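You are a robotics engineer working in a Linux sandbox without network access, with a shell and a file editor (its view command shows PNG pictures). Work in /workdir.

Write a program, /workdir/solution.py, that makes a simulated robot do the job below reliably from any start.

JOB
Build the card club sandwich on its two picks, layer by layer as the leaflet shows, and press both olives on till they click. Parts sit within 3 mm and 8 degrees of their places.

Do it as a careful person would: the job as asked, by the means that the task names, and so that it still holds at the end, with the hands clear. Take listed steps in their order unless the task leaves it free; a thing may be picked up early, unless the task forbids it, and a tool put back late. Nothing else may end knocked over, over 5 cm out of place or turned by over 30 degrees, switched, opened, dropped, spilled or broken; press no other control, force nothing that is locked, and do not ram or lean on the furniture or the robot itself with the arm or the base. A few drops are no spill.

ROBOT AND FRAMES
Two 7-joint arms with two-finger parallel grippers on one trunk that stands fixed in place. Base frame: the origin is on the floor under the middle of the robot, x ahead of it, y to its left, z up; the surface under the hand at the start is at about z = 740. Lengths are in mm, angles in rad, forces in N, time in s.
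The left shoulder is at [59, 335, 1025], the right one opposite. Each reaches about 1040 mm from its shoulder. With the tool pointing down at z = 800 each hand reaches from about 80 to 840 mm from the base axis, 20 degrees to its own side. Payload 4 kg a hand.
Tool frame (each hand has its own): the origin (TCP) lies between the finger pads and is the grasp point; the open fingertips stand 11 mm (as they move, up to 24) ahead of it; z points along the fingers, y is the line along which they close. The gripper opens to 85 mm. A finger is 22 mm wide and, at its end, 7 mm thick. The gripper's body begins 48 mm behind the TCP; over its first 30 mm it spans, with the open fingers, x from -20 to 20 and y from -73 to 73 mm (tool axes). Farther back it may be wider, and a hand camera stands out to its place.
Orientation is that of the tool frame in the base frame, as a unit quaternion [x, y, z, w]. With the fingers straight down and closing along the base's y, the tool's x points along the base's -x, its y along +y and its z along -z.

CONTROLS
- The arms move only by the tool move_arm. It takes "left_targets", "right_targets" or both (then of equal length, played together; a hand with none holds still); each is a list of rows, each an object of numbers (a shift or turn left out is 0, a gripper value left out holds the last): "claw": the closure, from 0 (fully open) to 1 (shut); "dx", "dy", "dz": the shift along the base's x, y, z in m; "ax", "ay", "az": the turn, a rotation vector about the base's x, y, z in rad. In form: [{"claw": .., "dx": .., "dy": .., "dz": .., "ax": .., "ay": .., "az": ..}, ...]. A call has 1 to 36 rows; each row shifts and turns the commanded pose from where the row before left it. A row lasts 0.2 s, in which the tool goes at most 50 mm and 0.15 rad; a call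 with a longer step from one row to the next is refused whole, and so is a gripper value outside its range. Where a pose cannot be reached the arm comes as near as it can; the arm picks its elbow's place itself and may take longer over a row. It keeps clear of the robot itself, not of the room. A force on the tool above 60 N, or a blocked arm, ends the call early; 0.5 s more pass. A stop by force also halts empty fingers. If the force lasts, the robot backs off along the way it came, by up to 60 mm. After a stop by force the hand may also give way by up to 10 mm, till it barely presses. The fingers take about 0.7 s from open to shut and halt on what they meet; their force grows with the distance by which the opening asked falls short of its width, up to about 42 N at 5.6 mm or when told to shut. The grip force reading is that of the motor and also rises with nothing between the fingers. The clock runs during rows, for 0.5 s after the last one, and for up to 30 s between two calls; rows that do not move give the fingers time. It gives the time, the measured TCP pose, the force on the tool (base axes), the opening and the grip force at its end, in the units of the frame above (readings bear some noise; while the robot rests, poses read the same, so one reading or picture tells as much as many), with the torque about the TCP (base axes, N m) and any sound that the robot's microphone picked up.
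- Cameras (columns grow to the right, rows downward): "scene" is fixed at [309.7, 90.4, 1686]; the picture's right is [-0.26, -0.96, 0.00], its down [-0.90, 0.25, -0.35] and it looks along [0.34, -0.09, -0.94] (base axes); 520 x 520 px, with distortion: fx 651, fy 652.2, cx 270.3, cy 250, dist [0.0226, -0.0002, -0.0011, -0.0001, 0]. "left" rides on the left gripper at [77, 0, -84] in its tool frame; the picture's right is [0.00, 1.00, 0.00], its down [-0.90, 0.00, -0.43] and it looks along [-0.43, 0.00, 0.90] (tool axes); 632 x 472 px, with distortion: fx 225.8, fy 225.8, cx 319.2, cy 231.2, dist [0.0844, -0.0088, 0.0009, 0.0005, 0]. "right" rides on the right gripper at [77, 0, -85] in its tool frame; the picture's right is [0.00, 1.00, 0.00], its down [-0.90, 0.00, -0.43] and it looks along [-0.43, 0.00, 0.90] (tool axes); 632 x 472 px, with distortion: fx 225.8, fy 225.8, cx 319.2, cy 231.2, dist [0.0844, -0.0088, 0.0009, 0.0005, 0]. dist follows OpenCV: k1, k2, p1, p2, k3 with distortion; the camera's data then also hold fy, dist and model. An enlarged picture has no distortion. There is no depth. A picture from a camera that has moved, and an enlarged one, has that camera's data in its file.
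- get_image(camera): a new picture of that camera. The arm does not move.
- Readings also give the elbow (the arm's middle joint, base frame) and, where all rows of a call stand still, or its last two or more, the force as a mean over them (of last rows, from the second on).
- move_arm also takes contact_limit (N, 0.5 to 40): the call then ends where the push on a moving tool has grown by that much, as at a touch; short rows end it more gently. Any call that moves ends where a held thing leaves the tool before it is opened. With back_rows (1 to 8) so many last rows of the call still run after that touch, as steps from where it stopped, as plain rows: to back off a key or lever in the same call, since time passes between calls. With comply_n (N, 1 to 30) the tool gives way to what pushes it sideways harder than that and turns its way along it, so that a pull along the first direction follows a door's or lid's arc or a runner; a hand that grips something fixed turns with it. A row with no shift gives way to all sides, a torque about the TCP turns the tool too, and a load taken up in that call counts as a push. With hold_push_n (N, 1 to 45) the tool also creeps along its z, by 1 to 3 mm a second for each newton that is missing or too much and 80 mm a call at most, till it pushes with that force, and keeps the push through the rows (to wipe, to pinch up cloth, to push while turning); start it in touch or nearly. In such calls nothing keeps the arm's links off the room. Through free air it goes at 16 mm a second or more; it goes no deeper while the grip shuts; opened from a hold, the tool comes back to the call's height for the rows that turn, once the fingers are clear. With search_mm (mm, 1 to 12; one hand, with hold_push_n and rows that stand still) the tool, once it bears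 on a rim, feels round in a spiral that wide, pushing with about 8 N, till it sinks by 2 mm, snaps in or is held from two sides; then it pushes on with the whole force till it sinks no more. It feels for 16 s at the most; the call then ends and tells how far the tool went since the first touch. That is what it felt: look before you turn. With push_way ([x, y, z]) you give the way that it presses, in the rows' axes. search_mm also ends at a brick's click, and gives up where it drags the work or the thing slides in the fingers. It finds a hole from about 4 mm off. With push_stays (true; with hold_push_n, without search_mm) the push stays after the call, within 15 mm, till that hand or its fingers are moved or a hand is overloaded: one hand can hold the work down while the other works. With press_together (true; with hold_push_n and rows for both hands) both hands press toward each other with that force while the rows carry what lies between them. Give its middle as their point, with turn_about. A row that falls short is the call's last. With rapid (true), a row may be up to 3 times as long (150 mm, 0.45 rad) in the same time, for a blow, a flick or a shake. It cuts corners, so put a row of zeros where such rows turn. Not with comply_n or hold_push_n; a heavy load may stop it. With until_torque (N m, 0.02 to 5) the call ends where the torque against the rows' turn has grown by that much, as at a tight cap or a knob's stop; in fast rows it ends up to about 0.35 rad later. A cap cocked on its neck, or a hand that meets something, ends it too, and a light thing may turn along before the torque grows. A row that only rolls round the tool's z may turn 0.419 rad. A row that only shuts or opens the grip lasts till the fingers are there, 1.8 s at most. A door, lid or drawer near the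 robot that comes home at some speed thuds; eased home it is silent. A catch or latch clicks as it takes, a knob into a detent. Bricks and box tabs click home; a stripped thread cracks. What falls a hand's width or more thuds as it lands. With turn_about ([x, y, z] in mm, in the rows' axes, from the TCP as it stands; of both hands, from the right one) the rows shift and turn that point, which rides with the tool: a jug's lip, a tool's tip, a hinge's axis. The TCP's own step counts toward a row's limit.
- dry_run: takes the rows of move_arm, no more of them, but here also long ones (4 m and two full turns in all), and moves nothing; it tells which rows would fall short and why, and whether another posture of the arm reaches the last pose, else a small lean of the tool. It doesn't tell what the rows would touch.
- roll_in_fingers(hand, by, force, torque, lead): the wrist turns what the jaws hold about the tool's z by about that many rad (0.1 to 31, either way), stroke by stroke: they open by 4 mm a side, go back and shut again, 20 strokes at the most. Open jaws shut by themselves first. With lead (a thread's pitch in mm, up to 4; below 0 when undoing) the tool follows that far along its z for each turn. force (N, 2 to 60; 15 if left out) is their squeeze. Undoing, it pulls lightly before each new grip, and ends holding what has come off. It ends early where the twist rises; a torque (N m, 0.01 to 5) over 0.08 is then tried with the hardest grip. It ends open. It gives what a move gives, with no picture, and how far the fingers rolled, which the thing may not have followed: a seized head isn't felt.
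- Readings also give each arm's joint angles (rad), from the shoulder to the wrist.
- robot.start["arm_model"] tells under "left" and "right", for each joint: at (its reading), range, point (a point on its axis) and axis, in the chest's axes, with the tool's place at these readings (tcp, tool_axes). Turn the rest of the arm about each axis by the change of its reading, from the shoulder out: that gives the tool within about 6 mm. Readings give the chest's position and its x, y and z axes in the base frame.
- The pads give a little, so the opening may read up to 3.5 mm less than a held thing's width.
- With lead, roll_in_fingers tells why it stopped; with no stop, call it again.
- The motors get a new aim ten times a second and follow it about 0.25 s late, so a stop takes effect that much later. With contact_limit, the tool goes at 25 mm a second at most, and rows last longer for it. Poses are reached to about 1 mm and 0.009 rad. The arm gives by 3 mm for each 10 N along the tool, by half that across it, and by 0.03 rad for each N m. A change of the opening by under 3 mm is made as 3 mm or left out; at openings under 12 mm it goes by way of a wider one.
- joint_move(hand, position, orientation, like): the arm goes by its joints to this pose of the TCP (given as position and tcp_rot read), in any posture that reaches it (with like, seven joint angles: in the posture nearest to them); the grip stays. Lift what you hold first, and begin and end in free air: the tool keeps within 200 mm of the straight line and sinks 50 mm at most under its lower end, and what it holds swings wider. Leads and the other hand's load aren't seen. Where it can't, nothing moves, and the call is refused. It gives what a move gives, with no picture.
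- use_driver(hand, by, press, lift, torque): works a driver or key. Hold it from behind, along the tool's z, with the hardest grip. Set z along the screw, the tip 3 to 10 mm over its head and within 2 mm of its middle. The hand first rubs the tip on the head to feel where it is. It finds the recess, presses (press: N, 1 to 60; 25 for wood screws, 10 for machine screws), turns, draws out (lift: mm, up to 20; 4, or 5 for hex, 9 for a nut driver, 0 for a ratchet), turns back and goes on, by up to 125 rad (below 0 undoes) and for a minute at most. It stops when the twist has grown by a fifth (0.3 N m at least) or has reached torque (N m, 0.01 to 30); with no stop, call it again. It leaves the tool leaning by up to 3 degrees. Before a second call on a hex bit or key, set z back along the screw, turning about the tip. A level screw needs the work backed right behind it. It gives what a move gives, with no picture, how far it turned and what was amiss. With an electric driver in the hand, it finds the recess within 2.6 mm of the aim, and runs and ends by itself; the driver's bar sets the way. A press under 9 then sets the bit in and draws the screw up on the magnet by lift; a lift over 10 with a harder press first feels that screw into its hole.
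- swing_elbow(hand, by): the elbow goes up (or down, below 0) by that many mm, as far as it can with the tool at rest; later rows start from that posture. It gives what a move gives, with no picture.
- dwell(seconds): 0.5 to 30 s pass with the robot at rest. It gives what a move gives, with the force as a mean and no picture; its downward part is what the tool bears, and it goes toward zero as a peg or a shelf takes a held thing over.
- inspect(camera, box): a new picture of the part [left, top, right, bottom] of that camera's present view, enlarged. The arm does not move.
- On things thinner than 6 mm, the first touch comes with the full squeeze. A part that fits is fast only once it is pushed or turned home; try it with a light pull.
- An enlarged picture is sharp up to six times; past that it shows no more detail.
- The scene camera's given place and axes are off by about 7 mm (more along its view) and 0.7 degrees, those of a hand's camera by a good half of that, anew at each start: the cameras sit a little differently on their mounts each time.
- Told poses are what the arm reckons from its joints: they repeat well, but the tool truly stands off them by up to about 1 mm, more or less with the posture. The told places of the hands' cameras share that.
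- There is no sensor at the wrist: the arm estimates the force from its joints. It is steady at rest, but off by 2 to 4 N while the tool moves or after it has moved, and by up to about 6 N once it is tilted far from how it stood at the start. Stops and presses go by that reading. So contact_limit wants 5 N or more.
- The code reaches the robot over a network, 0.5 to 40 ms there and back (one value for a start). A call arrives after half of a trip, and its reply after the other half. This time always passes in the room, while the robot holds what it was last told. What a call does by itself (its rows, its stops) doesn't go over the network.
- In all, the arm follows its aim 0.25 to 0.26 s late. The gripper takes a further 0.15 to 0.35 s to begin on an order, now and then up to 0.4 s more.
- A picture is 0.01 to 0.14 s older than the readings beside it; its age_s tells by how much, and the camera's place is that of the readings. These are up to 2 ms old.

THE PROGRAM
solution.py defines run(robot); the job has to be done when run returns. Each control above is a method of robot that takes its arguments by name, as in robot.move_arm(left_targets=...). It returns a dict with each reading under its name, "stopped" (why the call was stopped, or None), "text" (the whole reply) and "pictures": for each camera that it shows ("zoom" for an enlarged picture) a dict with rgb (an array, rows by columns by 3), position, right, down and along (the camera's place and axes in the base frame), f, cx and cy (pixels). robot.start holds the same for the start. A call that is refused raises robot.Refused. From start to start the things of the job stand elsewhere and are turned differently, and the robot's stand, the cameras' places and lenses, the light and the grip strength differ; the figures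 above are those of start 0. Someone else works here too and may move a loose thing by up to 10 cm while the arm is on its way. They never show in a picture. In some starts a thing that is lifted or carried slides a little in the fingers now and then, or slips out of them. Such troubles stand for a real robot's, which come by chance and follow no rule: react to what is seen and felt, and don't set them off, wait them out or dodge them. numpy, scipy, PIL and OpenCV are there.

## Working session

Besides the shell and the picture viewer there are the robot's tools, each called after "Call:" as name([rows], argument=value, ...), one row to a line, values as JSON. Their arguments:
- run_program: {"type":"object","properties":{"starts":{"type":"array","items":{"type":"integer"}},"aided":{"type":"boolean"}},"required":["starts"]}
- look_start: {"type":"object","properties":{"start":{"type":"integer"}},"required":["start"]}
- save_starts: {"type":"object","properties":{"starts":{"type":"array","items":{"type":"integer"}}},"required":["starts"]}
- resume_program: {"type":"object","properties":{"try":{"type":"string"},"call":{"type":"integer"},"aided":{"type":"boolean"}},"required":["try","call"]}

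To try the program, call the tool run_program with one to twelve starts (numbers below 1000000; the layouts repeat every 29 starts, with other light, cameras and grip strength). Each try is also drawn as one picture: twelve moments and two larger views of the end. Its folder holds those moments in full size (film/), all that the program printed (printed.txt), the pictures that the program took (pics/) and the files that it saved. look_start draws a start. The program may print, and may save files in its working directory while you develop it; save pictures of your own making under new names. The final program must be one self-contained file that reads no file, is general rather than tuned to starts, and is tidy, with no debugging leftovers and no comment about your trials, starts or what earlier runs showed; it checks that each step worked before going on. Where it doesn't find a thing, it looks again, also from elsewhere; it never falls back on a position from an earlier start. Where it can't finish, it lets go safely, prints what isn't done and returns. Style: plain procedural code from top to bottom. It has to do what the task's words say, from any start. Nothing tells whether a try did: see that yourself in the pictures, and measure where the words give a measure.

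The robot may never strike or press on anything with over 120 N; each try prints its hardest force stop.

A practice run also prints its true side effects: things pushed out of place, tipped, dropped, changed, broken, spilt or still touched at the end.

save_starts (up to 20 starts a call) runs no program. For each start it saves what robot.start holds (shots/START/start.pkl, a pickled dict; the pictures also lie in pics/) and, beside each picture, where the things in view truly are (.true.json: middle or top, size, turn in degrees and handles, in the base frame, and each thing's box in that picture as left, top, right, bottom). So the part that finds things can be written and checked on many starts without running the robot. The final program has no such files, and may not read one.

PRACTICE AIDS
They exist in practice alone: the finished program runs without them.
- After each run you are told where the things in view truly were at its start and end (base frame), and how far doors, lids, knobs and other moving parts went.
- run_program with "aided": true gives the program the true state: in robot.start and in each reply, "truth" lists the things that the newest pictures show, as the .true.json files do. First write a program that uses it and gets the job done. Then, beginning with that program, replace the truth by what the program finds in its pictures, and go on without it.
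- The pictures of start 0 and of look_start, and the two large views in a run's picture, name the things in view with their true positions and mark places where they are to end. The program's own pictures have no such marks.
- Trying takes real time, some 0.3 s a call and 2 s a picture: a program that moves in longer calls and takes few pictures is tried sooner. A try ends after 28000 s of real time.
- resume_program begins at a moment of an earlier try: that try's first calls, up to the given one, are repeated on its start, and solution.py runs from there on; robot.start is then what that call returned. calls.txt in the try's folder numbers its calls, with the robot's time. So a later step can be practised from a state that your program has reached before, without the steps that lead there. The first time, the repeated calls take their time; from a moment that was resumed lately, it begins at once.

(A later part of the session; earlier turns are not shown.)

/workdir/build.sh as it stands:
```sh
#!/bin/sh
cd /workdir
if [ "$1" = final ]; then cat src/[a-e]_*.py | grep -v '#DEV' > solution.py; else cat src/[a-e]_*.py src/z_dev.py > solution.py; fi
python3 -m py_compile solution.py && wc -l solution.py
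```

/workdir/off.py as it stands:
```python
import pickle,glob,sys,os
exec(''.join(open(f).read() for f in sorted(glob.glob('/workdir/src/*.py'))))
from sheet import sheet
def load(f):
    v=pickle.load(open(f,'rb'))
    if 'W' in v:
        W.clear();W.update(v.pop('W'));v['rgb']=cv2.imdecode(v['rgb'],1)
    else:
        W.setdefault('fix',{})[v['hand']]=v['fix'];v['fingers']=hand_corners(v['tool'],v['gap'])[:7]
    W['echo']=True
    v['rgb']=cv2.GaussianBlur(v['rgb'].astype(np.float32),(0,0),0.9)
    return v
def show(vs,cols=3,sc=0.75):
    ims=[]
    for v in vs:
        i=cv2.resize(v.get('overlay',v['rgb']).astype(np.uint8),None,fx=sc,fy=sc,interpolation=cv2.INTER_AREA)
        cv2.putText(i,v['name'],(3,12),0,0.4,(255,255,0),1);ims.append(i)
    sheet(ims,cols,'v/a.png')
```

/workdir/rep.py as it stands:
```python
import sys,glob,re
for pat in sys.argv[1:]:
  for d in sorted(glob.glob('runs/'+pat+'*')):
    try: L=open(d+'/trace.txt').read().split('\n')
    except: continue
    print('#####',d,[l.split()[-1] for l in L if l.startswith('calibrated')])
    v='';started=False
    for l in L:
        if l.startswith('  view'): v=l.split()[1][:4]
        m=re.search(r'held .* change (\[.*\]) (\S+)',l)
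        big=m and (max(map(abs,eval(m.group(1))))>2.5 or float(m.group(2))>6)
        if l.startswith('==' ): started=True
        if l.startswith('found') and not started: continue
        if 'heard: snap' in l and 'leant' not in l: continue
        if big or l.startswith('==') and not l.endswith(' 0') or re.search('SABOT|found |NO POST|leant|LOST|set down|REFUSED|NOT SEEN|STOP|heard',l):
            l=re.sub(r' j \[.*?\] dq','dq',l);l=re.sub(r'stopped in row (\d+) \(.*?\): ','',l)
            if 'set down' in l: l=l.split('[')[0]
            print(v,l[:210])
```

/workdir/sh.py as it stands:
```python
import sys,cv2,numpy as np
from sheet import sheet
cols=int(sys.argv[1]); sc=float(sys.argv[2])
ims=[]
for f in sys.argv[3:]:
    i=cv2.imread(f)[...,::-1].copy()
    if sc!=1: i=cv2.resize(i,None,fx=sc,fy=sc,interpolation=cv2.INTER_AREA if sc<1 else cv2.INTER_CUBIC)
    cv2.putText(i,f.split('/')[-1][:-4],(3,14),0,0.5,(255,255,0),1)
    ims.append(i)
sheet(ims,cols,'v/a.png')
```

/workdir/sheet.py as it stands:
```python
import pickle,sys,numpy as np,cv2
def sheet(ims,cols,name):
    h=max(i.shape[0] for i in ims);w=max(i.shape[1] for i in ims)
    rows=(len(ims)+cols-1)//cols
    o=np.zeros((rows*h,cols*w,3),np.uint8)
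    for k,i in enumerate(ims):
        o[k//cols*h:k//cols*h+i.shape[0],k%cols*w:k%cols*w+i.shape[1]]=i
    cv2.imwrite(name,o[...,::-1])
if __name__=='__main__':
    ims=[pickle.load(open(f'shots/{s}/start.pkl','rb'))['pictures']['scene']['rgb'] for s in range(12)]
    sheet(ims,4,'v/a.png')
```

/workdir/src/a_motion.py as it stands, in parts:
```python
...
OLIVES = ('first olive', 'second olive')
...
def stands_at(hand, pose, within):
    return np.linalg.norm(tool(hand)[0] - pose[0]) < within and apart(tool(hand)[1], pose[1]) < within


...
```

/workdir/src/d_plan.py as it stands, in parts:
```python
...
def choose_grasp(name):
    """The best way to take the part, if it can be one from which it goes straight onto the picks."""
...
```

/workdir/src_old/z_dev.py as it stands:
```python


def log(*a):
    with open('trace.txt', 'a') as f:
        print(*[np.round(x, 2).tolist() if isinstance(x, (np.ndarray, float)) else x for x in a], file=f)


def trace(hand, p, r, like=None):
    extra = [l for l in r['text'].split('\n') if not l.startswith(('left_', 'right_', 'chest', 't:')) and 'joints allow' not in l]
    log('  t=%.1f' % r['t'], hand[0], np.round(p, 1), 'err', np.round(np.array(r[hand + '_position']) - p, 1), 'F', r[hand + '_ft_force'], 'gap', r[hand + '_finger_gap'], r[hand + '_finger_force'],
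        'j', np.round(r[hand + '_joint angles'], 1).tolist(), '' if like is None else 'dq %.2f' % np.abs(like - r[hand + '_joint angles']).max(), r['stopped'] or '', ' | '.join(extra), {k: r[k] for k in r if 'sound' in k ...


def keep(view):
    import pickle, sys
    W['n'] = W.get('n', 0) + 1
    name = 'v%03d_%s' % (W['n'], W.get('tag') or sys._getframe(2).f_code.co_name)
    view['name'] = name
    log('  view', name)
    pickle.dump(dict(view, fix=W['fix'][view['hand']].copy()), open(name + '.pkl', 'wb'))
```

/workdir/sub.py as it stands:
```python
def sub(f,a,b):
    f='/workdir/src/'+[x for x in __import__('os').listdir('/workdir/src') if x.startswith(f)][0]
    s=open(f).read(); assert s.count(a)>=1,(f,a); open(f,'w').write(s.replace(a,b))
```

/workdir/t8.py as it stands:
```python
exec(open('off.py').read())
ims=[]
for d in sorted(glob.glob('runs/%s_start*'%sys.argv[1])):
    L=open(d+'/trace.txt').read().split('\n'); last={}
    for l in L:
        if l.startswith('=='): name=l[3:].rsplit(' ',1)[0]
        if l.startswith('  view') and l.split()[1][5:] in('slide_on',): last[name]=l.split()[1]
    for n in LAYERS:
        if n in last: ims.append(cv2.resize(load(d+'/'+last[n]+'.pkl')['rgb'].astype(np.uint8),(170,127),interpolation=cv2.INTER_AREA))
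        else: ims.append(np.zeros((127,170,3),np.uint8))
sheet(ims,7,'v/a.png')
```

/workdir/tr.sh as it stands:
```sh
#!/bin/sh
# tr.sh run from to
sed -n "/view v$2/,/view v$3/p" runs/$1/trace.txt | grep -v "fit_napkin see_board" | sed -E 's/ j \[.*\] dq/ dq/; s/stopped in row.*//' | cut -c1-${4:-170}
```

```bash
cd /workdir && python3 - <<'EOF'
from sub import sub
sub('c_', "abs(drop) < (4 if name in OLIVES else 1) + 0.02 * np.linalg.norm(ray) and", "abs(drop) < 3.5 + 0.02 * np.linalg.norm(ray) * (name in OLIVES) and")
EOF
./tr.sh 020_start24 124 129 220 | grep -v "fit_tray\|fit_napkin" ; ./tr.sh 020_start25 210 225 200 | grep -v "fit_tray\|fit_napkin\|fit see_layer"; grep -n "snap" runs/020_start24/trace.txt | cut -c1-330
```

```text
  view v124_slide_on
    fit fit_olive see_threaded [642.1, -35.7, 836.6] yaw 15.1 z [0.0, 0.0, 1.0] moved [0.33, -0.19, -0.11] hit 66 / 71
    threaded first olive 0.93 [0.33, -0.19, -0.11] 0.05
  t=681.9 move r [630.1, -47.6, 833.3] err [-0.0, -0.4, -0.6] F [-0.7, 0.6, -1.0] gap 17.9 27.8   
  t=683.0 claw r [630.1, -48.0, 832.7] err [0.0, 0.0, 0.0] F [-0.7, 0.6, -0.8] gap 26.8 0.0   
  t=684.5 move r [630.1, -48.0, 903.5] err [0.0, 0.5, 0.4] F [0.6, 1.2, -1.0] gap 26.8 0.0   
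  t=685.9 claw r [630.1, -47.5, 903.9] err [0.0, 0.0, 0.0] F [0.6, 1.1, -0.9] gap 0.0 22.3   
  t=688.8 cross r [717.3, -79.1, 883.3] err [0.2, -0.4, -0.1] F [-0.5, 0.9, -2.0] gap 0.0 22.0 dq 0.12  
  t=691.5 cross r [748.9, -107.1, 886.6] err [-0.1, 0.3, 0.5] F [-0.3, 1.7, -0.4] gap 0.0 22.3 dq 0.17  
  t=693.9 cross r [703.9, -93.2, 886.8] err [0.0, 0.1, 0.2] F [-1.2, 1.8, 0.1] gap 0.0 22.0 dq 0.03  
  t=696.1 cross r [618.2, -56.9, 901.6] err [0.1, 0.4, -0.4] F [-0.6, 0.7, -1.3] gap 0.0 22.7 dq 0.02  
  view v125_press
  view v126_press
    fit fit_olive see_threaded [642.6, -35.9, 831.8] yaw 0.0 z [-0.0, 0.01, 1.0] moved [1.0, -0.03, 0.67] hit 96 / 96
    threaded first olive 1.0 [1.0, -0.03, 0.67] 0.35
  t=698.5 move r [641.6, -35.9, 878.9] err [-0.5, -0.2, -0.2] F [-0.4, 1.9, -0.8] gap 0.0 22.7   
  t=699.8 move r [641.6, -35.9, 869.9] err [-0.3, -0.3, 0.3] F [-0.6, 0.8, -0.8] gap 0.0 22.1   
  t=703.2 move r [641.6, -35.9, 835.7] err [1.8, 0.5, 30.7] F [-1.8, 1.9, 2.0] gap 0.0 17.5  STOP 
  t=705.0 move r [641.6, -35.9, 890.9] err [-1.7, -0.4, -0.8] F [-1.4, 1.4, -0.4] gap 0.0 22.4   
  t=705.7 claw r [639.8, -36.3, 889.7] err [0.0, 0.0, 0.0] F [-1.3, 1.4, -0.4] gap 0.0 22.7   
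  t=706.9 cross r [618.1, -57.1, 901.9] err [-0.1, 0.1, 0.3] F [0.1, 0.9, -0.6] gap 0.0 22.8 dq 0.03  
  view v127_press
  view v128_press
    fit fit_olive see_threaded [642.3, -35.9, 831.8] yaw -0.0 z [0.0, 0.0, 1.0] moved [0.73, -0.16, 0.65] hit 96 / 96
    threaded first olive 1.0 [0.73, -0.16, 0.65] 0.2
  t=709.4 move r [641.5, -35.7, 879.0] err [0.3, 0.2, -1.3] F [-0.7, 0.0, -2.2] gap 0.0 22.9   
  t=710.7 move r [641.5, -35.7, 870.0] err [0.1, 0.0, 1.3] F [-1.2, 1.9, 0.5] gap 0.0 22.9   
  t=714.0 move r [641.5, -35.7, 835.8] err [1.1, 0.0, 29.2] F [-1.6, 1.5, 2.6] gap 0.0 17.4  STOP 
  t=715.7 move r [641.5, -35.7, 891.0] err [-0.9, -0.7, 0.1] F [0.1, -0.1, -1.0] gap 0.0 22.5   
== second olive 0
  grasp second olive 23.88 right [729.6, -171.7, 772.0] yaw 89.5 z [0.0, 0.5, -0.87] 18.0
  t=717.4 claw r [640.6, -36.5, 890.8] err [0.0, 0.0, 0.0] F [0.0, 1.6, -1.4] gap 30.8 0.0   
  t=720.3 cross r [681.0, -105.4, 888.5] err [0.2, -0.2, -0.2] F [-0.9, 2.5, -1.1] gap 30.8 0.0 dq 0.03  
  t=723.2 cross r [729.4, -187.7, 885.5] err [0.3, -0.4, -0.2] F [-2.1, 0.7, 0.3] gap 30.8 0.2 dq 0.03  
  t=727.3 move r [729.4, -187.7, 799.7] err [-0.7, 0.9, 0.6] F [0.0, 1.3, 0.5] gap 30.8 0.1   
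  view v129_take
  view v210_survey
    layer seeded toast 0.43 0.66 0.23
    layer seeded toast 0.2 0.2 0.46
    layer seeded toast 0.1 0.1 0.4
    layer seeded toast 0.38 0.38 0.38
    layer seeded toast 0.24 0.24 0.42
    layer seeded toast 0.14 0.14 0.4
    layer seeded toast 0.43 0.54 0.23
    layer seeded toast 0.24 0.24 0.27
    layer seeded toast 0.16 0.16 0.4
    layer seeded toast 0.31 0.31 0.77
    layer seeded toast 0.23 0.23 0.33
    layer seeded toast 0.16 0.16 0.21
    layer seeded toast 1.0 1.0 1.0
found seeded toast [575.6, 1.1, 830.0] yaw -87.8 z [-0.65, -0.03, 0.76]
  grasp seeded toast 13.67 left [569.1, 0.8, 837.7] yaw 1.8 z [0.65, 0.03, -0.76] 58.0
  t=840.3 claw l [475.7, -0.7, 1010.4] err [0.0, 0.0, 0.0] F [3.0, -0.5, 0.5] gap 70.8 0.1   
  t=843.5 cross l [548.4, -0.1, 879.5] err [0.5, 0.1, -0.6] F [0.4, -0.2, -0.3] gap 70.8 0.1 dq 0.03  
  t=844.9 move l [548.4, -0.1, 862.1] err [-0.7, -0.5, 0.4] F [1.4, -0.6, 1.1] gap 70.8 0.0   
  view v211_take
    layer seeded toast 0.98 0.98 1.0
  grasp seeded toast 4.87 left [568.9, -0.0, 837.3] yaw 1.9 z [0.65, 0.03, -0.76] 58.0
  t=846.3 move l [557.2, -0.6, 851.1] err [-0.0, 0.2, 0.0] F [1.5, 0.2, 0.2] gap 70.8 0.1   
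  t=847.8 move l [568.9, -0.0, 837.3] err [0.1, 0.0, 0.3] F [1.5, -0.1, -0.6] gap 70.8 0.0   
  t=849.1 claw l [569.0, -0.0, 837.5] err [0.0, 0.0, 0.0] F [1.4, -0.2, -0.5] gap 57.7 17.5   
  t=850.4 move l [569.0, 0.0, 881.7] err [0.2, 0.5, 0.4] F [1.2, -1.4, -1.4] gap 57.7 17.7   
  view v212_measure_grip
    layer seeded toast 0.75 0.75 1.0
  held seeded toast [-0.8, 0.6, 10.0] yaw 91.5 z [0.07, 0.02, -1.0] change [-0.6, 0.63, -0.11] 4.45
  seat seeded toast 4.24 [0.0, 0.0, 48.5] yaw 0.0 z [0.0, 0.0, 1.0]
  t=853.1 cross l [585.0, 46.0, 886.6] err [0.1, 0.2, 0.3] F [0.6, 0.1, -1.3] gap 57.7 18.0 dq 0.03  
  t=855.5 cross l [554.3, -0.4, 880.6] err [0.0, 0.4, 0.5] F [2.4, -0.4, -1.5] gap 57.7 18.0 dq 0.02  
  view v213_thread
  t=857.9 move l [586.3, -0.9, 857.1] err [0.2, 0.1, -0.9] F [1.0, -0.1, -0.8] gap 57.7 17.5   
  view v214_measure_grip
    layer seeded toast 0.95 0.95 1.0
  held seeded toast [-0.7, 0.5, 10.4] yaw 90.4 z [0.0, -0.01, -1.0] change [0.14, -0.12, 0.41] 4.55
  t=859.3 move l [586.8, -1.6, 850.3] err [0.2, -0.4, 0.5] F [1.3, 0.0, 0.4] gap 57.7 18.4   
  t=861.0 move l [586.8, -1.6, 841.3] err [-0.1, -0.3, -0.1] F [1.5, 0.1, 0.5] gap 57.7 17.7   
  view v215_slide_on
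    fit see_threaded slide_on [586.4, -2.6, 830.7] yaw -87.6 z [-0.0, 0.0, 1.0] moved [0.26, -0.23, -0.06] hit 105 / 108
    threaded seeded toast 0.95 [0.26, -0.23, -0.06] 0.06
  t=862.7 move l [586.8, -1.6, 827.5] err [-0.1, 0.2, -0.2] F [2.3, 0.6, -0.8] gap 57.7 18.1   
  t=863.8 claw l [586.7, -1.4, 827.4] err [0.0, 0.0, 0.0] F [1.9, 0.5, -0.7] gap 67.2 0.1   
  t=865.1 move l [586.7, -1.4, 877.2] err [0.0, 0.4, -0.0] F [0.8, -0.3, -1.3] gap 66.9 0.1   
  view v216_add_part
    fit see_threaded add_part [586.5, -1.9, 813.0] yaw -87.1 z [0.0, -0.01, 1.0] moved [0.32, 0.15, -0.36] hit 101 / 112
    threaded seeded toast 0.89 [0.32, 0.15, -0.36] 0.73
== first olive 0
  grasp first olive 100.0 right [757.6, -239.3, 774.1] yaw -29.9 z [0.12, 0.21, -0.97] 19.48
  t=866.8 claw r [429.9, -469.9, 1000.5] err [0.0, 0.0, 0.0] F [0.0, 2.1, 0.2] gap 32.8 0.1   
  t=870.4 cross l [430.0, 470.0, 1000.0] err [-0.4, -0.2, 0.1] F [1.9, -1.0, 0.4] gap 67.2 0.1 dq 0.05  
  t=873.5 cross r [753.7, -246.0, 887.9] err [0.0, 0.8, -0.2] F [-0.4, 1.1, 1.3] gap 32.8 0.0 dq 0.03  
  t=877.5 move r [753.7, -246.0, 805.1] err [-0.2, -1.5, -0.0] F [0.8, 2.3, 1.4] gap 32.8 0.1   
  view v217_take
    fit fit_olive match_olive [764.5, -239.1, 755.7] yaw 40.7 z [0.69, -0.72, 0.05] moved [0.58, -0.89, 1.98] hit 96 / 96
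    fit fit_olive match_olive [764.6, -239.2, 756.0] yaw 40.2 z [0.69, -0.72, 0.06] moved [0.08, -0.12, 0.22] hit 95 / 96
    olive 1035 0.99
  grasp first olive 112.59 right [763.9, -238.2, 769.4] yaw -1.4 z [-0.0, 0.0, -1.0] 23.76
  t=879.7 move r [753.5, -247.5, 887.9] err [0.5, 0.5, 1.2] F [0.0, 2.4, -0.7] gap 32.8 0.1   
  t=880.8 claw r [754.0, -247.0, 888.9] err [0.0, 0.0, 0.0] F [-0.1, 2.4, -0.7] gap 36.7 0.1   
  t=882.5 cross r [753.9, -239.6, 882.5] err [0.5, 0.1, -0.0] F [0.4, 1.5, 0.1] gap 36.7 0.1 dq 0.04  
  t=886.5 move r [763.9, -238.2, 801.4] err [-0.2, 0.4, -0.2] F [0.8, 1.3, 2.3] gap 36.7 0.0   
  view v218_take
    fit fit_olive match_olive [765.1, -238.2, 755.8] yaw 41.5 z [0.72, -0.69, 0.08] moved [1.17, 0.02, 1.8] hit 96 / 96
    fit fit_olive match_olive [765.1, -238.2, 755.8] yaw 41.4 z [0.72, -0.69, 0.08] moved [0.01, -0.01, 0.04] hit 96 / 96
    olive 1091 1.0
  grasp first olive 98.03 right [757.3, -240.1, 774.1] yaw -28.9 z [0.12, 0.21, -0.97] 19.49
  t=888.7 move r [755.0, -239.0, 882.6] err [-0.0, 0.3, 0.4] F [0.2, 2.0, 0.2] gap 36.7 0.1   
  t=889.6 claw r [755.0, -238.7, 883.0] err [0.0, 0.0, 0.0] F [0.3, 2.0, 0.3] gap 32.8 0.0   
  t=891.3 cross r [753.5, -246.9, 887.9] err [-0.1, -0.3, 0.1] F [1.9, 2.6, 0.1] gap 32.8 0.0 dq 0.01  
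  t=895.3 move r [753.5, -246.9, 805.1] err [-0.0, 0.1, -0.4] F [-0.2, 2.3, 1.9] gap 32.8 0.1   
  view v219_take
    fit fit_olive match_olive [764.5, -239.0, 755.7] yaw 40.5 z [0.69, -0.72, 0.05] moved [0.76, -0.84, 1.62] hit 95 / 96
    fit fit_olive match_olive [764.5, -239.0, 755.9] yaw 40.2 z [0.69, -0.72, 0.06] moved [0.05, -0.06, 0.12] hit 96 / 96
    olive 1044 1.0
  grasp first olive 112.08 right [763.9, -238.1, 769.4] yaw -1.4 z [-0.0, 0.0, -1.0] 23.76
  t=897.4 move r [753.5, -246.8, 887.9] err [0.1, 0.0, 0.1] F [0.3, 1.7, -0.5] gap 32.8 0.2   
  t=898.3 claw r [753.5, -246.7, 887.9] err [0.0, 0.0, 0.0] F [0.4, 1.7, -0.5] gap 36.7 0.1   
  t=900.0 cross r [753.9, -239.5, 882.5] err [-0.6, 0.4, -0.1] F [-0.1, 3.2, 0.3] gap 36.7 0.1 dq 0.03  
  t=904.0 move r [763.9, -238.1, 801.4] err [0.1, -0.5, -0.1] F [0.4, 1.3, 2.2] gap 36.7 0.1   
  view v220_take
    fit fit_olive match_olive [765.2, -238.1, 756.1] yaw 41.5 z [0.72, -0.69, 0.08] moved [1.31, 0.05, 2.13] hit 95 / 96
    fit fit_olive match_olive [765.2, -238.1, 756.2] yaw 41.3 z [0.72, -0.69, 0.08] moved [0.03, -0.01, 0.06] hit 95 / 96
    olive 1075 0.99
  grasp first olive 97.41 right [757.1, -239.9, 774.1] yaw -28.9 z [0.12, 0.21, -0.97] 19.49
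== first olive 1
  t=906.2 move r [753.4, -240.0, 882.6] err [0.4, -0.2, 0.7] F [0.0, 3.1, 1.1] gap 36.7 0.0   
  t=909.9 cross r [620.0, -238.0, 1010.0] err [-0.2, -0.0, -0.3] F [1.2, 1.9, -0.8] gap 36.7 0.0 dq 0.03  
  view v221_survey
  view v222_survey
    fit fit_olive match_olive [764.7, -237.7, 750.6] yaw 37.8 z [0.67, -0.74, 0.08] moved [0.7, 0.05, -1.84] hit 51 / 82
    fit fit_olive match_olive [764.4, -238.1, 752.6] yaw 45.7 z [0.69, -0.72, -0.03] moved [-0.3, -0.34, 2.0] hit 79 / 82
    olive 1132 0.96
found first olive [764.0, -238.1, 754.0] yaw 43.9 z [0.69, -0.72, -0.0]
  grasp first olive 112.81 right [764.0, -238.1, 769.4] yaw -1.1 z [-0.0, 0.0, -1.0] 23.76
  t=911.3 claw r [620.1, -238.0, 1009.4] err [0.0, 0.0, 0.0] F [1.0, 2.1, -1.0] gap 36.7 0.1   
  t=915.0 cross r [753.8, -239.5, 882.5] err [-0.1, -0.2, 0.6] F [0.5, 2.1, -0.1] gap 36.7 0.1 dq 0.04  
  t=919.8 move r [764.0, -238.1, 801.4] err [0.4, -0.0, 0.8] F [-0.1, 1.4, -0.5] gap 36.7 0.1   
  view v223_take
    fit fit_olive match_olive [765.3, -238.2, 756.2] yaw 41.3 z [0.72, -0.69, 0.08] moved [1.27, -0.12, 2.15] hit 96 / 96
    fit fit_olive match_olive [765.3, -238.2, 756.2] yaw 41.1 z [0.72, -0.69, 0.09] moved [0.03, -0.01, 0.06] hit 96 / 96
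    olive 1080 1.0
  grasp first olive 103.72 right [764.0, -238.1, 769.4] yaw 1.1 z [-0.0, -0.0, -1.0] 23.76
  t=922.3 move r [764.0, -238.1, 787.4] err [-0.2, -0.3, -1.2] F [-0.4, 0.9, 0.4] gap 36.7 0.1   
  t=923.8 move r [764.0, -238.1, 769.4] err [0.8, 0.1, -0.0] F [0.1, 1.2, 0.9] gap 36.7 0.0   
  t=925.1 claw r [764.8, -238.0, 769.6] err [0.0, 0.0, 0.0] F [0.1, 1.3, 1.2] gap 17.9 22.6   
  t=927.0 move r [754.1, -239.5, 883.9] err [-0.7, 0.4, -0.7] F [-0.1, 1.7, 0.1] gap 17.9 23.1   
  view v224_measure_grip
    fit fit_olive see_held_olive [752.9, -239.3, 868.2] yaw 50.6 z [0.72, -0.69, -0.07] moved [0.3, -0.16, 0.63] hit 6 / 50
    fit fit_olive match_olive [746.0, -239.5, 871.1] yaw 90.2 z [1.0, 0.03, 0.03] moved [-1.24, -0.38, -0.59] hit 57 / 75
    fit fit_olive match_olive [744.7, -239.6, 869.7] yaw 89.9 z [1.0, 0.03, 0.03] moved [-1.24, -0.02, -1.43] hit 74 / 78
    olive 763 0.95
  held first olive [-8.7, 0.3, 13.5] yaw -88.9 z [1.0, -0.01, -0.02] change [-7.89, 0.28, -2.12] 45.75
  seat first olive 7.93 [-14.0, 0.0, 68.3] yaw 90.0 z [0.0, 0.0, 1.0]
  t=930.8 cross r [658.4, -71.8, 888.1] err [0.2, 0.3, 0.2] F [0.8, 0.4, -0.2] gap 17.9 23.0 dq 0.03  
  t=934.2 cross r [521.4, 49.2, 886.4] err [0.2, 0.2, 0.2] F [-0.6, 1.7, 0.5] gap 17.9 22.5 dq 0.02  
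  view v225_thread
1583:  t=714.0 move r [641.5, -35.7, 835.8] err [1.1, 0.0, 29.2] F [-1.6, 1.5, 2.6] gap 0.0 17.4  STOP stopped in row 14 (right hand): the force on the tool changed by as much as was asked; the commanded pose now lies on the row's line, as far along as the tool got heard: snap | stopped in row 14 (right hand): the force on the t
1637:  t=769.8 move r [621.4, -53.4, 835.5] err [1.1, 0.9, 29.8] F [-2.2, 0.7, -0.2] gap 0.0 22.4  STOP stopped in row 12 (right hand): the force on the tool changed by as much as was asked; the commanded pose now lies on the row's line, as far along as the tool got heard: snap | stopped in row 12 (right hand): the force on the 
```

```bash
cd /workdir && python3 - <<'EOF'
from sub import sub
sub('e_', "for limit in (24, 24, 32, 40):", "for limit in (27, 27, 33, 40):")
sub('d_', '''def choose_grasp(name):
    """The best way to take the part, if it can be one from which it goes straight onto the picks."""''', '''def choose_grasp(name, stay):
    """The best way to take the part, if it can be one from which it goes straight onto the picks; going elsewhere costs stay."""''')
sub('d_', "8 * (not stands_at(hand, look, 14))", "stay * (not stands_at(hand, look, 14))")
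sub('e_', '''    plan = choose_grasp(name)
    for _ in range(4):''', '''    plan = choose_grasp(name, 0)
    for stay in (8, 20, 40, 80):''')
sub('e_', "        plan = choose_grasp(name)\n", "        plan = choose_grasp(name, stay)\n")
sub('z_', "SABOTAGE = 1", "SABOTAGE = 2")
sub('z_', "rng.choice([0, rng.uniform(0, 1), 1])", "rng.choice([0, rng.uniform(0, 1), rng.uniform(0.5, 1)])")
EOF
./build.sh
```

```text
1323 solution.py
```

Call:
run_program(starts=[26,27,28,30,31])

```text
start 26: the program ran to its end; ended at 755 s after 449 calls; force stops 0; side effects: none; picture: runs/021_start26/film.png
truly, at the start (base frame, mm): sandwich board with two picks middle [645.0, -140.0, 788.0], turned -90.0 degrees; card lettuce leaf middle [705.0, -390.0, 755.0], turned -82.0 degrees; card tomato round middle [600.0, 10.0, 756.0], turned -102.0 degrees; card onion round middle [600.0, -290.0, 755.0], turned -75.0 degrees; pale card toast middle [705.0, 110.0, 757.0], turned -96.0 degrees; thick card ham middle [600.0, -390.0, 755.0], turned -80.0 degrees; thick card cheese middle [705.0, 10.0, 755.0], turned -104.0 degrees; seeded card toast middle [600.0, 110.0, 757.0], turned -85.0 degrees; wooden olive middle [759.0, -159.0, 754.0], turned 97.0 degrees; wooden olive middle [739.0, -274.0, 754.0], turned -77.0 degrees; sandwich project tray middle [645.0, -140.0, 748.0], turned -90.0 degrees
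truly, at the end (base frame, mm): sandwich board with two picks middle [647.0, -141.0, 788.0], turned -88.0 degrees; card lettuce leaf middle [647.0, -141.0, 774.0], turned 92.0 degrees; card tomato round middle [647.0, -142.0, 780.0], turned -88.0 degrees; card onion round middle [647.0, -141.0, 785.0], turned 92.0 degrees; pale card toast middle [647.0, -141.0, 792.0], turned 92.0 degrees; thick card ham middle [647.0, -141.0, 799.0], turned -89.0 degrees; thick card cheese middle [647.0, -141.0, 804.0], turned 91.0 degrees; seeded card toast middle [647.0, -141.0, 811.0], turned -89.0 degrees; wooden olive middle [647.0, -127.0, 830.0], turned -76.0 degrees; wooden olive middle [648.0, -155.0, 830.0], turned -109.0 degrees
The sandwich is built and both olives have clicked.

start 27: the program ran to its end; ended at 736 s after 423 calls; force stops 0; side effects: none; picture: runs/021_start27/film.png
truly, at the start (base frame, mm): sandwich board with two picks middle [648.0, -160.0, 788.0], turned 164.0 degrees; card lettuce leaf middle [705.0, -390.0, 755.0], turned -82.0 degrees; card tomato round middle [600.0, 10.0, 756.0], turned -102.0 degrees; card onion round middle [600.0, -290.0, 755.0], turned -75.0 degrees; pale card toast middle [705.0, 110.0, 757.0], turned -96.0 degrees; thick card ham middle [600.0, -390.0, 755.0], turned -80.0 degrees; thick card cheese middle [705.0, 10.0, 755.0], turned -104.0 degrees; seeded card toast middle [600.0, 110.0, 757.0], turned -85.0 degrees; wooden olive middle [761.0, -216.0, 754.0], turned 171.0 degrees; wooden olive middle [746.0, -328.0, 754.0], turned 150.0 degrees; sandwich project tray middle [645.0, -140.0, 748.0], turned -90.0 degrees; club sandwich leaflet middle [905.0, -176.0, 873.0], turned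 -88.0 degrees
truly, at the end (base frame, mm): sandwich board with two picks middle [648.0, -159.0, 788.0], turned 164.0 degrees; card lettuce leaf middle [648.0, -159.0, 774.0], turned -15.0 degrees; card tomato round middle [648.0, -158.0, 780.0], turned -16.0 degrees; card onion round middle [648.0, -158.0, 785.0], turned -16.0 degrees; pale card toast middle [648.0, -158.0, 792.0], turned -16.0 degrees; thick card ham middle [649.0, -158.0, 799.0], turned -16.0 degrees; thick card cheese middle [648.0, -159.0, 804.0], turned -18.0 degrees; seeded card toast middle [648.0, -158.0, 811.0], turned 165.0 degrees; wooden olive middle [662.0, -162.0, 830.0], turned 60.0 degrees; wooden olive middle [635.0, -155.0, 830.0], turned 134.0 degrees
The sandwich is built and both olives have clicked.

start 28: the program ran to its end; ended at 1018 s after 584 calls; force stops 0; side effects: none; picture: runs/021_start28/film.png
truly, at the start (base frame, mm): sandwich board with two picks middle [645.0, -40.0, 788.0], turned -90.0 degrees; card lettuce leaf middle [705.0, -290.0, 755.0], turned -82.0 degrees; card tomato round middle [600.0, 110.0, 756.0], turned -102.0 degrees; card onion round middle [600.0, -190.0, 755.0], turned -75.0 degrees; pale card toast middle [705.0, 210.0, 757.0], turned -96.0 degrees; thick card ham middle [600.0, -290.0, 755.0], turned -80.0 degrees; thick card cheese middle [705.0, 110.0, 755.0], turned -104.0 degrees; seeded card toast middle [600.0, 210.0, 757.0], turned -85.0 degrees; wooden olive middle [673.0, -162.0, 754.0], turned -117.0 degrees; wooden olive middle [801.0, -193.0, 749.0], turned -97.0 degrees; sandwich project tray middle [645.0, -40.0, 748.0], turned -90.0 degrees
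truly, at the end (base frame, mm): sandwich board with two picks middle [648.0, -50.0, 788.0], turned -91.0 degrees; card lettuce leaf middle [648.0, -50.0, 774.0], turned 89.0 degrees; card tomato round middle [648.0, -51.0, 780.0], turned 89.0 degrees; card onion round middle [647.0, -50.0, 785.0], turned -91.0 degrees; pale card toast middle [648.0, -51.0, 792.0], turned -91.0 degrees; thick card ham middle [647.0, -51.0, 799.0], turned -91.0 degrees; thick card cheese middle [648.0, -51.0, 804.0], turned -91.0 degrees; seeded card toast middle [648.0, -51.0, 811.0], turned -91.0 degrees; wooden olive middle [648.0, -64.0, 830.0], turned -161.0 degrees; wooden olive middle [648.0, -36.0, 830.0], turned 88.0 degrees
The sandwich is built and both olives have clicked.

start 30: the program ran to its end; ended at 848 s after 478 calls; force stops 0; side effects: none; picture: runs/021_start30/film.png
truly, at the start (base frame, mm): sandwich board with two picks middle [677.0, 16.0, 788.0], turned -63.0 degrees; card lettuce leaf middle [756.0, -232.0, 755.0], turned -82.0 degrees; card tomato round middle [649.0, 168.0, 756.0], turned -102.0 degrees; card onion round middle [650.0, -132.0, 755.0], turned -75.0 degrees; pale card toast middle [753.0, 268.0, 757.0], turned -96.0 degrees; thick card ham middle [651.0, -232.0, 755.0], turned -80.0 degrees; thick card cheese middle [754.0, 168.0, 755.0], turned -104.0 degrees; seeded card toast middle [648.0, 268.0, 757.0], turned -85.0 degrees; wooden olive middle [796.0, -24.0, 754.0], turned -25.0 degrees; wooden olive middle [737.0, -172.0, 754.0], turned 99.0 degrees; sandwich project tray middle [695.0, 18.0, 748.0], turned -90.0 degrees
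truly, at the end (base frame, mm): sandwich board with two picks middle [679.0, 15.0, 788.0], turned -63.0 degrees; card lettuce leaf middle [680.0, 15.0, 774.0], turned -62.0 degrees; card tomato round middle [679.0, 15.0, 780.0], turned -63.0 degrees; card onion round middle [680.0, 15.0, 785.0], turned -63.0 degrees; pale card toast middle [680.0, 15.0, 792.0], turned -63.0 degrees; thick card ham middle [679.0, 15.0, 799.0], turned -63.0 degrees; thick card cheese middle [679.0, 15.0, 804.0], turned -63.0 degrees; seeded card toast middle [679.0, 15.0, 811.0], turned -63.0 degrees; wooden olive middle [685.0, 2.0, 830.0], turned 28.0 degrees; wooden olive middle [672.0, 27.0, 830.0], turned -110.0 degrees
The sandwich is built and both olives have clicked.

start 31: the program ran to its end; ended at 791 s after 452 calls; force stops 0; side effects: none; picture: runs/021_start31/film.png
truly, at the start (base frame, mm): sandwich board with two picks middle [695.0, 10.0, 788.0], turned -90.0 degrees; card lettuce leaf middle [755.0, -240.0, 755.0], turned -82.0 degrees; card tomato round middle [650.0, 160.0, 756.0], turned -102.0 degrees; card onion round middle [650.0, -140.0, 755.0], turned -75.0 degrees; pale card toast middle [755.0, 260.0, 757.0], turned -96.0 degrees; thick card ham middle [650.0, -240.0, 755.0], turned -80.0 degrees; thick card cheese middle [755.0, 160.0, 755.0], turned -104.0 degrees; seeded card toast middle [650.0, 260.0, 757.0], turned -85.0 degrees; wooden olive middle [819.0, -83.0, 754.0], turned 80.0 degrees; wooden olive middle [739.0, -147.0, 754.0], turned 71.0 degrees; sandwich project tray middle [695.0, 10.0, 748.0], turned -90.0 degrees
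truly, at the end (base frame, mm): sandwich board with two picks middle [695.0, 11.0, 788.0], turned -89.0 degrees; card lettuce leaf middle [695.0, 10.0, 774.0], turned -89.0 degrees; card tomato round middle [695.0, 11.0, 780.0], turned -89.0 degrees; card onion round middle [696.0, 11.0, 785.0], turned -89.0 degrees; pale card toast middle [696.0, 10.0, 792.0], turned -89.0 degrees; thick card ham middle [695.0, 10.0, 799.0], turned -90.0 degrees; thick card cheese middle [696.0, 11.0, 804.0], turned 90.0 degrees; seeded card toast middle [695.0, 11.0, 811.0], turned -89.0 degrees; wooden olive middle [695.0, -3.0, 830.0], turned -151.0 degrees; wooden olive middle [695.0, 25.0, 830.0], turned -16.0 degrees
The sandwich is built and both olives have clicked.
```

```bash
cd /workdir && python3 rep.py 021 | grep -v "LOST\|^v... == .* 1$\|thud\|SABOT\|found" | cut -c1-200; python3 t8.py 021
```

```text
##### runs/021_start26 ['0.26', '0.37']
v131 set down second olive 
v131 == second olive 2
##### runs/021_start27 ['0.42', '0.39']
##### runs/021_start28 ['0.43', '0.36']
v120   held first olive [7.8, -0.4, 13.9] yaw -73.4 z [0.28, 0.04, 0.96] change [7.71, -0.36, -1.6] 103.68
v120 set down first olive 
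v120 == first olive 2
v130 set down second olive 
v134   held second olive NOT SEEN
v135   t=830.3 move r [643.8, -42.2, 851.2] err [-0.3, 0.0, 13.3] F [-3.3, -1.3, 3.6] gap 17.3 38.5  STOP the force on the tool changed by as much as was asked; the commanded pose now lies on the row'
v136   held second olive NOT SEEN
v137   t=841.5 move r [644.4, -42.0, 851.7] err [-0.0, 0.4, 12.7] F [-4.0, -1.7, 1.6] gap 17.3 38.9  STOP the force on the tool changed by as much as was asked; the commanded pose now lies on the row'
v138   held second olive NOT SEEN
v139   t=852.6 move r [644.1, -42.0, 851.1] err [-0.0, -0.1, 13.5] F [-3.4, -2.2, 2.6] gap 17.3 38.5  STOP the force on the tool changed by as much as was asked; the commanded pose now lies on the row
v140   held second olive NOT SEEN
v142   held second olive NOT SEEN
v143   held second olive NOT SEEN
v145   held second olive NOT SEEN
v146   held second olive NOT SEEN
v148   held second olive NOT SEEN
v149   held second olive NOT SEEN
v151   held second olive NOT SEEN
v152   held second olive NOT SEEN
v154   held second olive NOT SEEN
v155   held second olive NOT SEEN
v157   held second olive NOT SEEN
v157 set down second olive 
v157 == second olive 2
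##### runs/021_start30 ['0.31', '0.25']
v102 set down first olive 
v105 == first olive 2
v112 == first olive 3
v119 == first olive 4
v127   held first olive [-3.9, 0.4, 16.7] yaw -20.1 z [0.19, 0.97, -0.16] change [0.86, 0.35, -2.49] 6.81
v127 set down first olive 
v127 == first olive 5
##### runs/021_start31 ['0.26', '0.22']
v074 set down ham 
v074 == ham 2
v105   held seeded toast [-1.3, -0.2, 23.2] yaw 89.9 z [0.18, 0.0, -0.98] change [-1.14, -0.22, 5.95] 2.48
v125 set down second olive 
v127 == second olive 2
```

View /workdir/v/a.png

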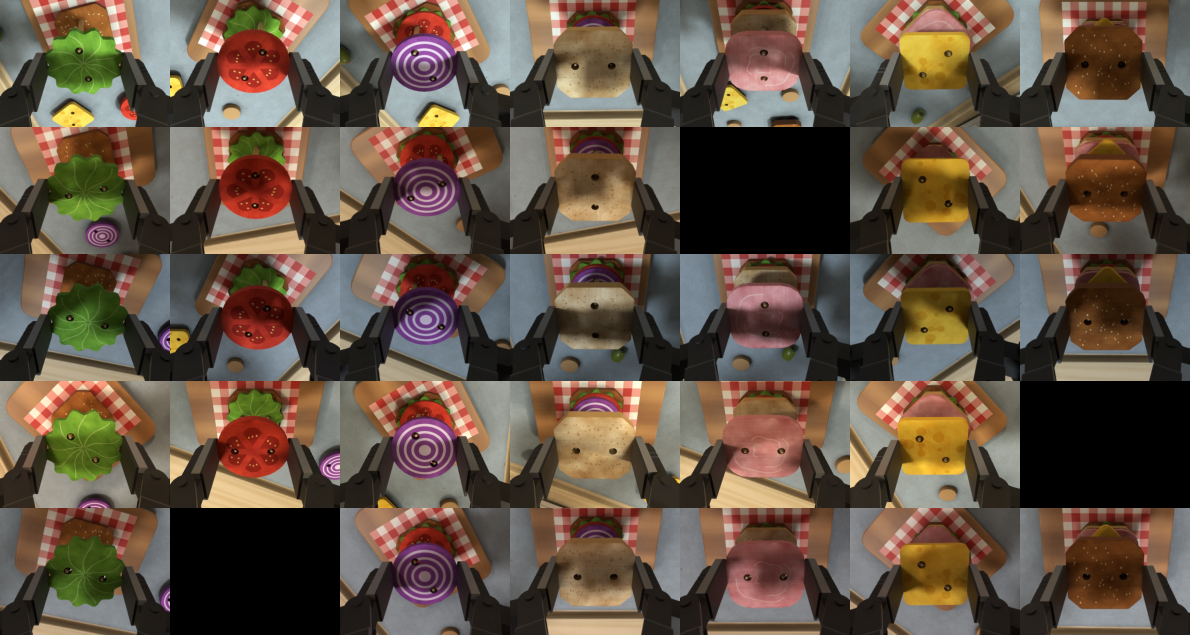

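```bash
cd /workdir && ./tr.sh 021_start28 131 136 200 | grep -v "fit_tray\|fit_napkin\|fit see_layer" | tail -42; d=runs/021_start28; python3 sh.py 4 0.6 $d/v119*.jpg $d/v120*.jpg $d/v132*.jpg $d/v133*.jpg $d/v134*.jpg $d/v135*.jpg $d/v136*.jpg $d/v142*.jpg
```

```text
  view v131_take
    fit fit_olive match_olive [693.6, -200.1, 756.6] yaw -67.8 z [-0.93, -0.36, 0.05] moved [-2.14, 0.64, 1.69] hit 87 / 96
    fit fit_olive match_olive [693.5, -200.1, 756.7] yaw -67.4 z [-0.93, -0.37, 0.05] moved [-0.07, 0.02, 0.11] hit 91 / 96
    olive 702 0.95
  grasp second olive 15.76 right [696.5, -199.0, 771.7] yaw -158.1 z [0.24, 0.1, -0.97] 17.83
  t=787.5 move r [692.2, -200.7, 789.1] err [0.3, -0.2, 0.2] F [0.7, 1.7, 0.5] gap 31.3 0.0   
  t=789.1 move r [696.5, -199.0, 771.7] err [-0.1, 0.3, 0.2] F [0.5, -0.7, 0.9] gap 31.3 0.0   
  t=790.4 claw r [696.4, -198.7, 771.9] err [0.0, 0.0, 0.0] F [0.5, -0.6, 1.0] gap 18.1 39.0   
  t=792.3 move r [696.4, -198.7, 886.0] err [-0.4, -0.4, -0.2] F [0.5, 0.0, 0.3] gap 18.1 39.0   
  view v132_measure_grip
    fit fit_olive see_held_olive [694.4, -199.0, 869.5] yaw -68.7 z [-0.93, -0.36, 0.01] moved [-1.16, 0.27, 1.7] hit 71 / 74
  held second olive [5.7, 0.7, 15.3] yaw -93.5 z [0.96, 0.01, -0.27] change [0.5, 0.68, -1.9] 0.91
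  seat second olive 5.3 [-14.0, 0.0, 68.3] yaw -75.0 z [0.0, 0.0, 1.0]
REFUSED right [644.67, -124.15, 886.38] [0.11, 0.84, -0.0, 1.23, -0.57, 1.09, 1.76] [-0.27, 0.97, -0.98, 1.27, -2.25, -1.04, -0.36] it found no way there; nothing moved
  t=795.4 move r [683.2, -180.4, 895.9] err [0.2, 0.1, -0.3] F [0.9, -0.7, 0.2] gap 18.1 39.2   
  t=798.6 move r [670.3, -161.6, 907.5] err [-0.3, 0.1, -0.6] F [-0.5, -0.7, 2.5] gap 18.1 38.1   
  t=801.7 move r [657.5, -142.9, 896.2] err [0.4, 0.9, 0.4] F [-1.9, -1.0, 2.5] gap 18.1 38.9   
  t=804.6 move r [644.7, -124.1, 886.4] err [-0.4, 0.0, 1.1] F [-1.9, -0.5, 0.3] gap 18.1 38.8   
  view v133_thread
  t=807.3 cross r [531.3, -89.5, 889.0] err [-0.1, 0.3, -0.3] F [-2.3, -1.2, -0.6] gap 18.1 38.8 dq 0.07  
  t=809.5 cross r [489.4, -59.1, 887.1] err [-0.2, 0.1, -0.2] F [-2.8, -0.6, 1.0] gap 18.1 38.6 dq 0.05  
  t=813.3 cross r [644.9, -50.2, 899.7] err [0.1, 0.1, -0.1] F [-2.7, -2.0, 1.8] gap 18.1 39.4 dq 0.04  
  t=815.8 move r [644.9, -50.2, 855.3] err [-0.4, 0.2, -0.3] F [-3.9, -3.1, 1.2] gap 18.1 39.3   
SABOTAGE second olive near 0.91
  t=817.0 claw r [644.5, -50.0, 855.1] err [0.0, 0.0, 0.0] F [-3.9, -3.0, 1.3] gap 23.2 0.1   
  t=818.1 claw r [644.5, -50.0, 855.2] err [0.0, 0.0, 0.0] F [-3.4, -2.9, 1.2] gap 17.3 38.9   
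  view v134_measure_grip
    fit fit_olive see_held_olive [645.4, -33.8, 856.4] yaw -164.4 z [-0.0, 0.02, 1.0] moved [0.48, -0.12, 0.01] hit 19 / 69
    fit fit_olive match_olive [644.7, -39.4, 850.4] yaw -168.3 z [-0.02, -0.53, 0.84] moved [-0.12, -0.1, -1.45] hit 14 / 71
    fit fit_olive match_olive [644.4, -39.4, 851.3] yaw -167.6 z [0.0, -0.52, 0.86] moved [-0.26, 0.03, 0.91] hit 38 / 73
    olive 136 0.52
  held second olive NOT SEEN
  seat second olive 4.1 [-14.0, 0.0, 68.3] yaw -75.0 z [0.0, 0.0, 1.0]
  t=820.1 move r [644.5, -50.0, 899.2] err [0.4, 0.0, 0.6] F [-2.8, -3.9, 2.4] gap 17.3 38.6   
  t=822.0 cross r [622.4, -71.3, 886.5] err [0.5, 0.6, 0.1] F [-3.3, -1.1, 1.8] gap 17.3 38.5 dq 0.04  
  t=824.0 cross r [645.3, -123.6, 886.4] err [0.3, 0.6, -0.1] F [-1.9, -0.7, 0.1] gap 17.3 38.8 dq 0.03  
  view v135_thread
  t=826.0 cross r [620.2, -66.1, 887.4] err [0.0, -0.1, -0.2] F [-1.6, -1.1, 1.0] gap 17.3 38.5 dq 0.04  
  t=827.9 cross r [643.8, -42.2, 899.7] err [0.2, -0.1, -0.1] F [-2.7, -1.9, 0.4] gap 17.3 38.9 dq 0.04  
  t=830.3 move r [643.8, -42.2, 851.2] err [-0.3, 0.0, 13.3] F [-3.3, -1.3, 3.6] gap 17.3 38.5  STOP 
  view v136_measure_grip
```

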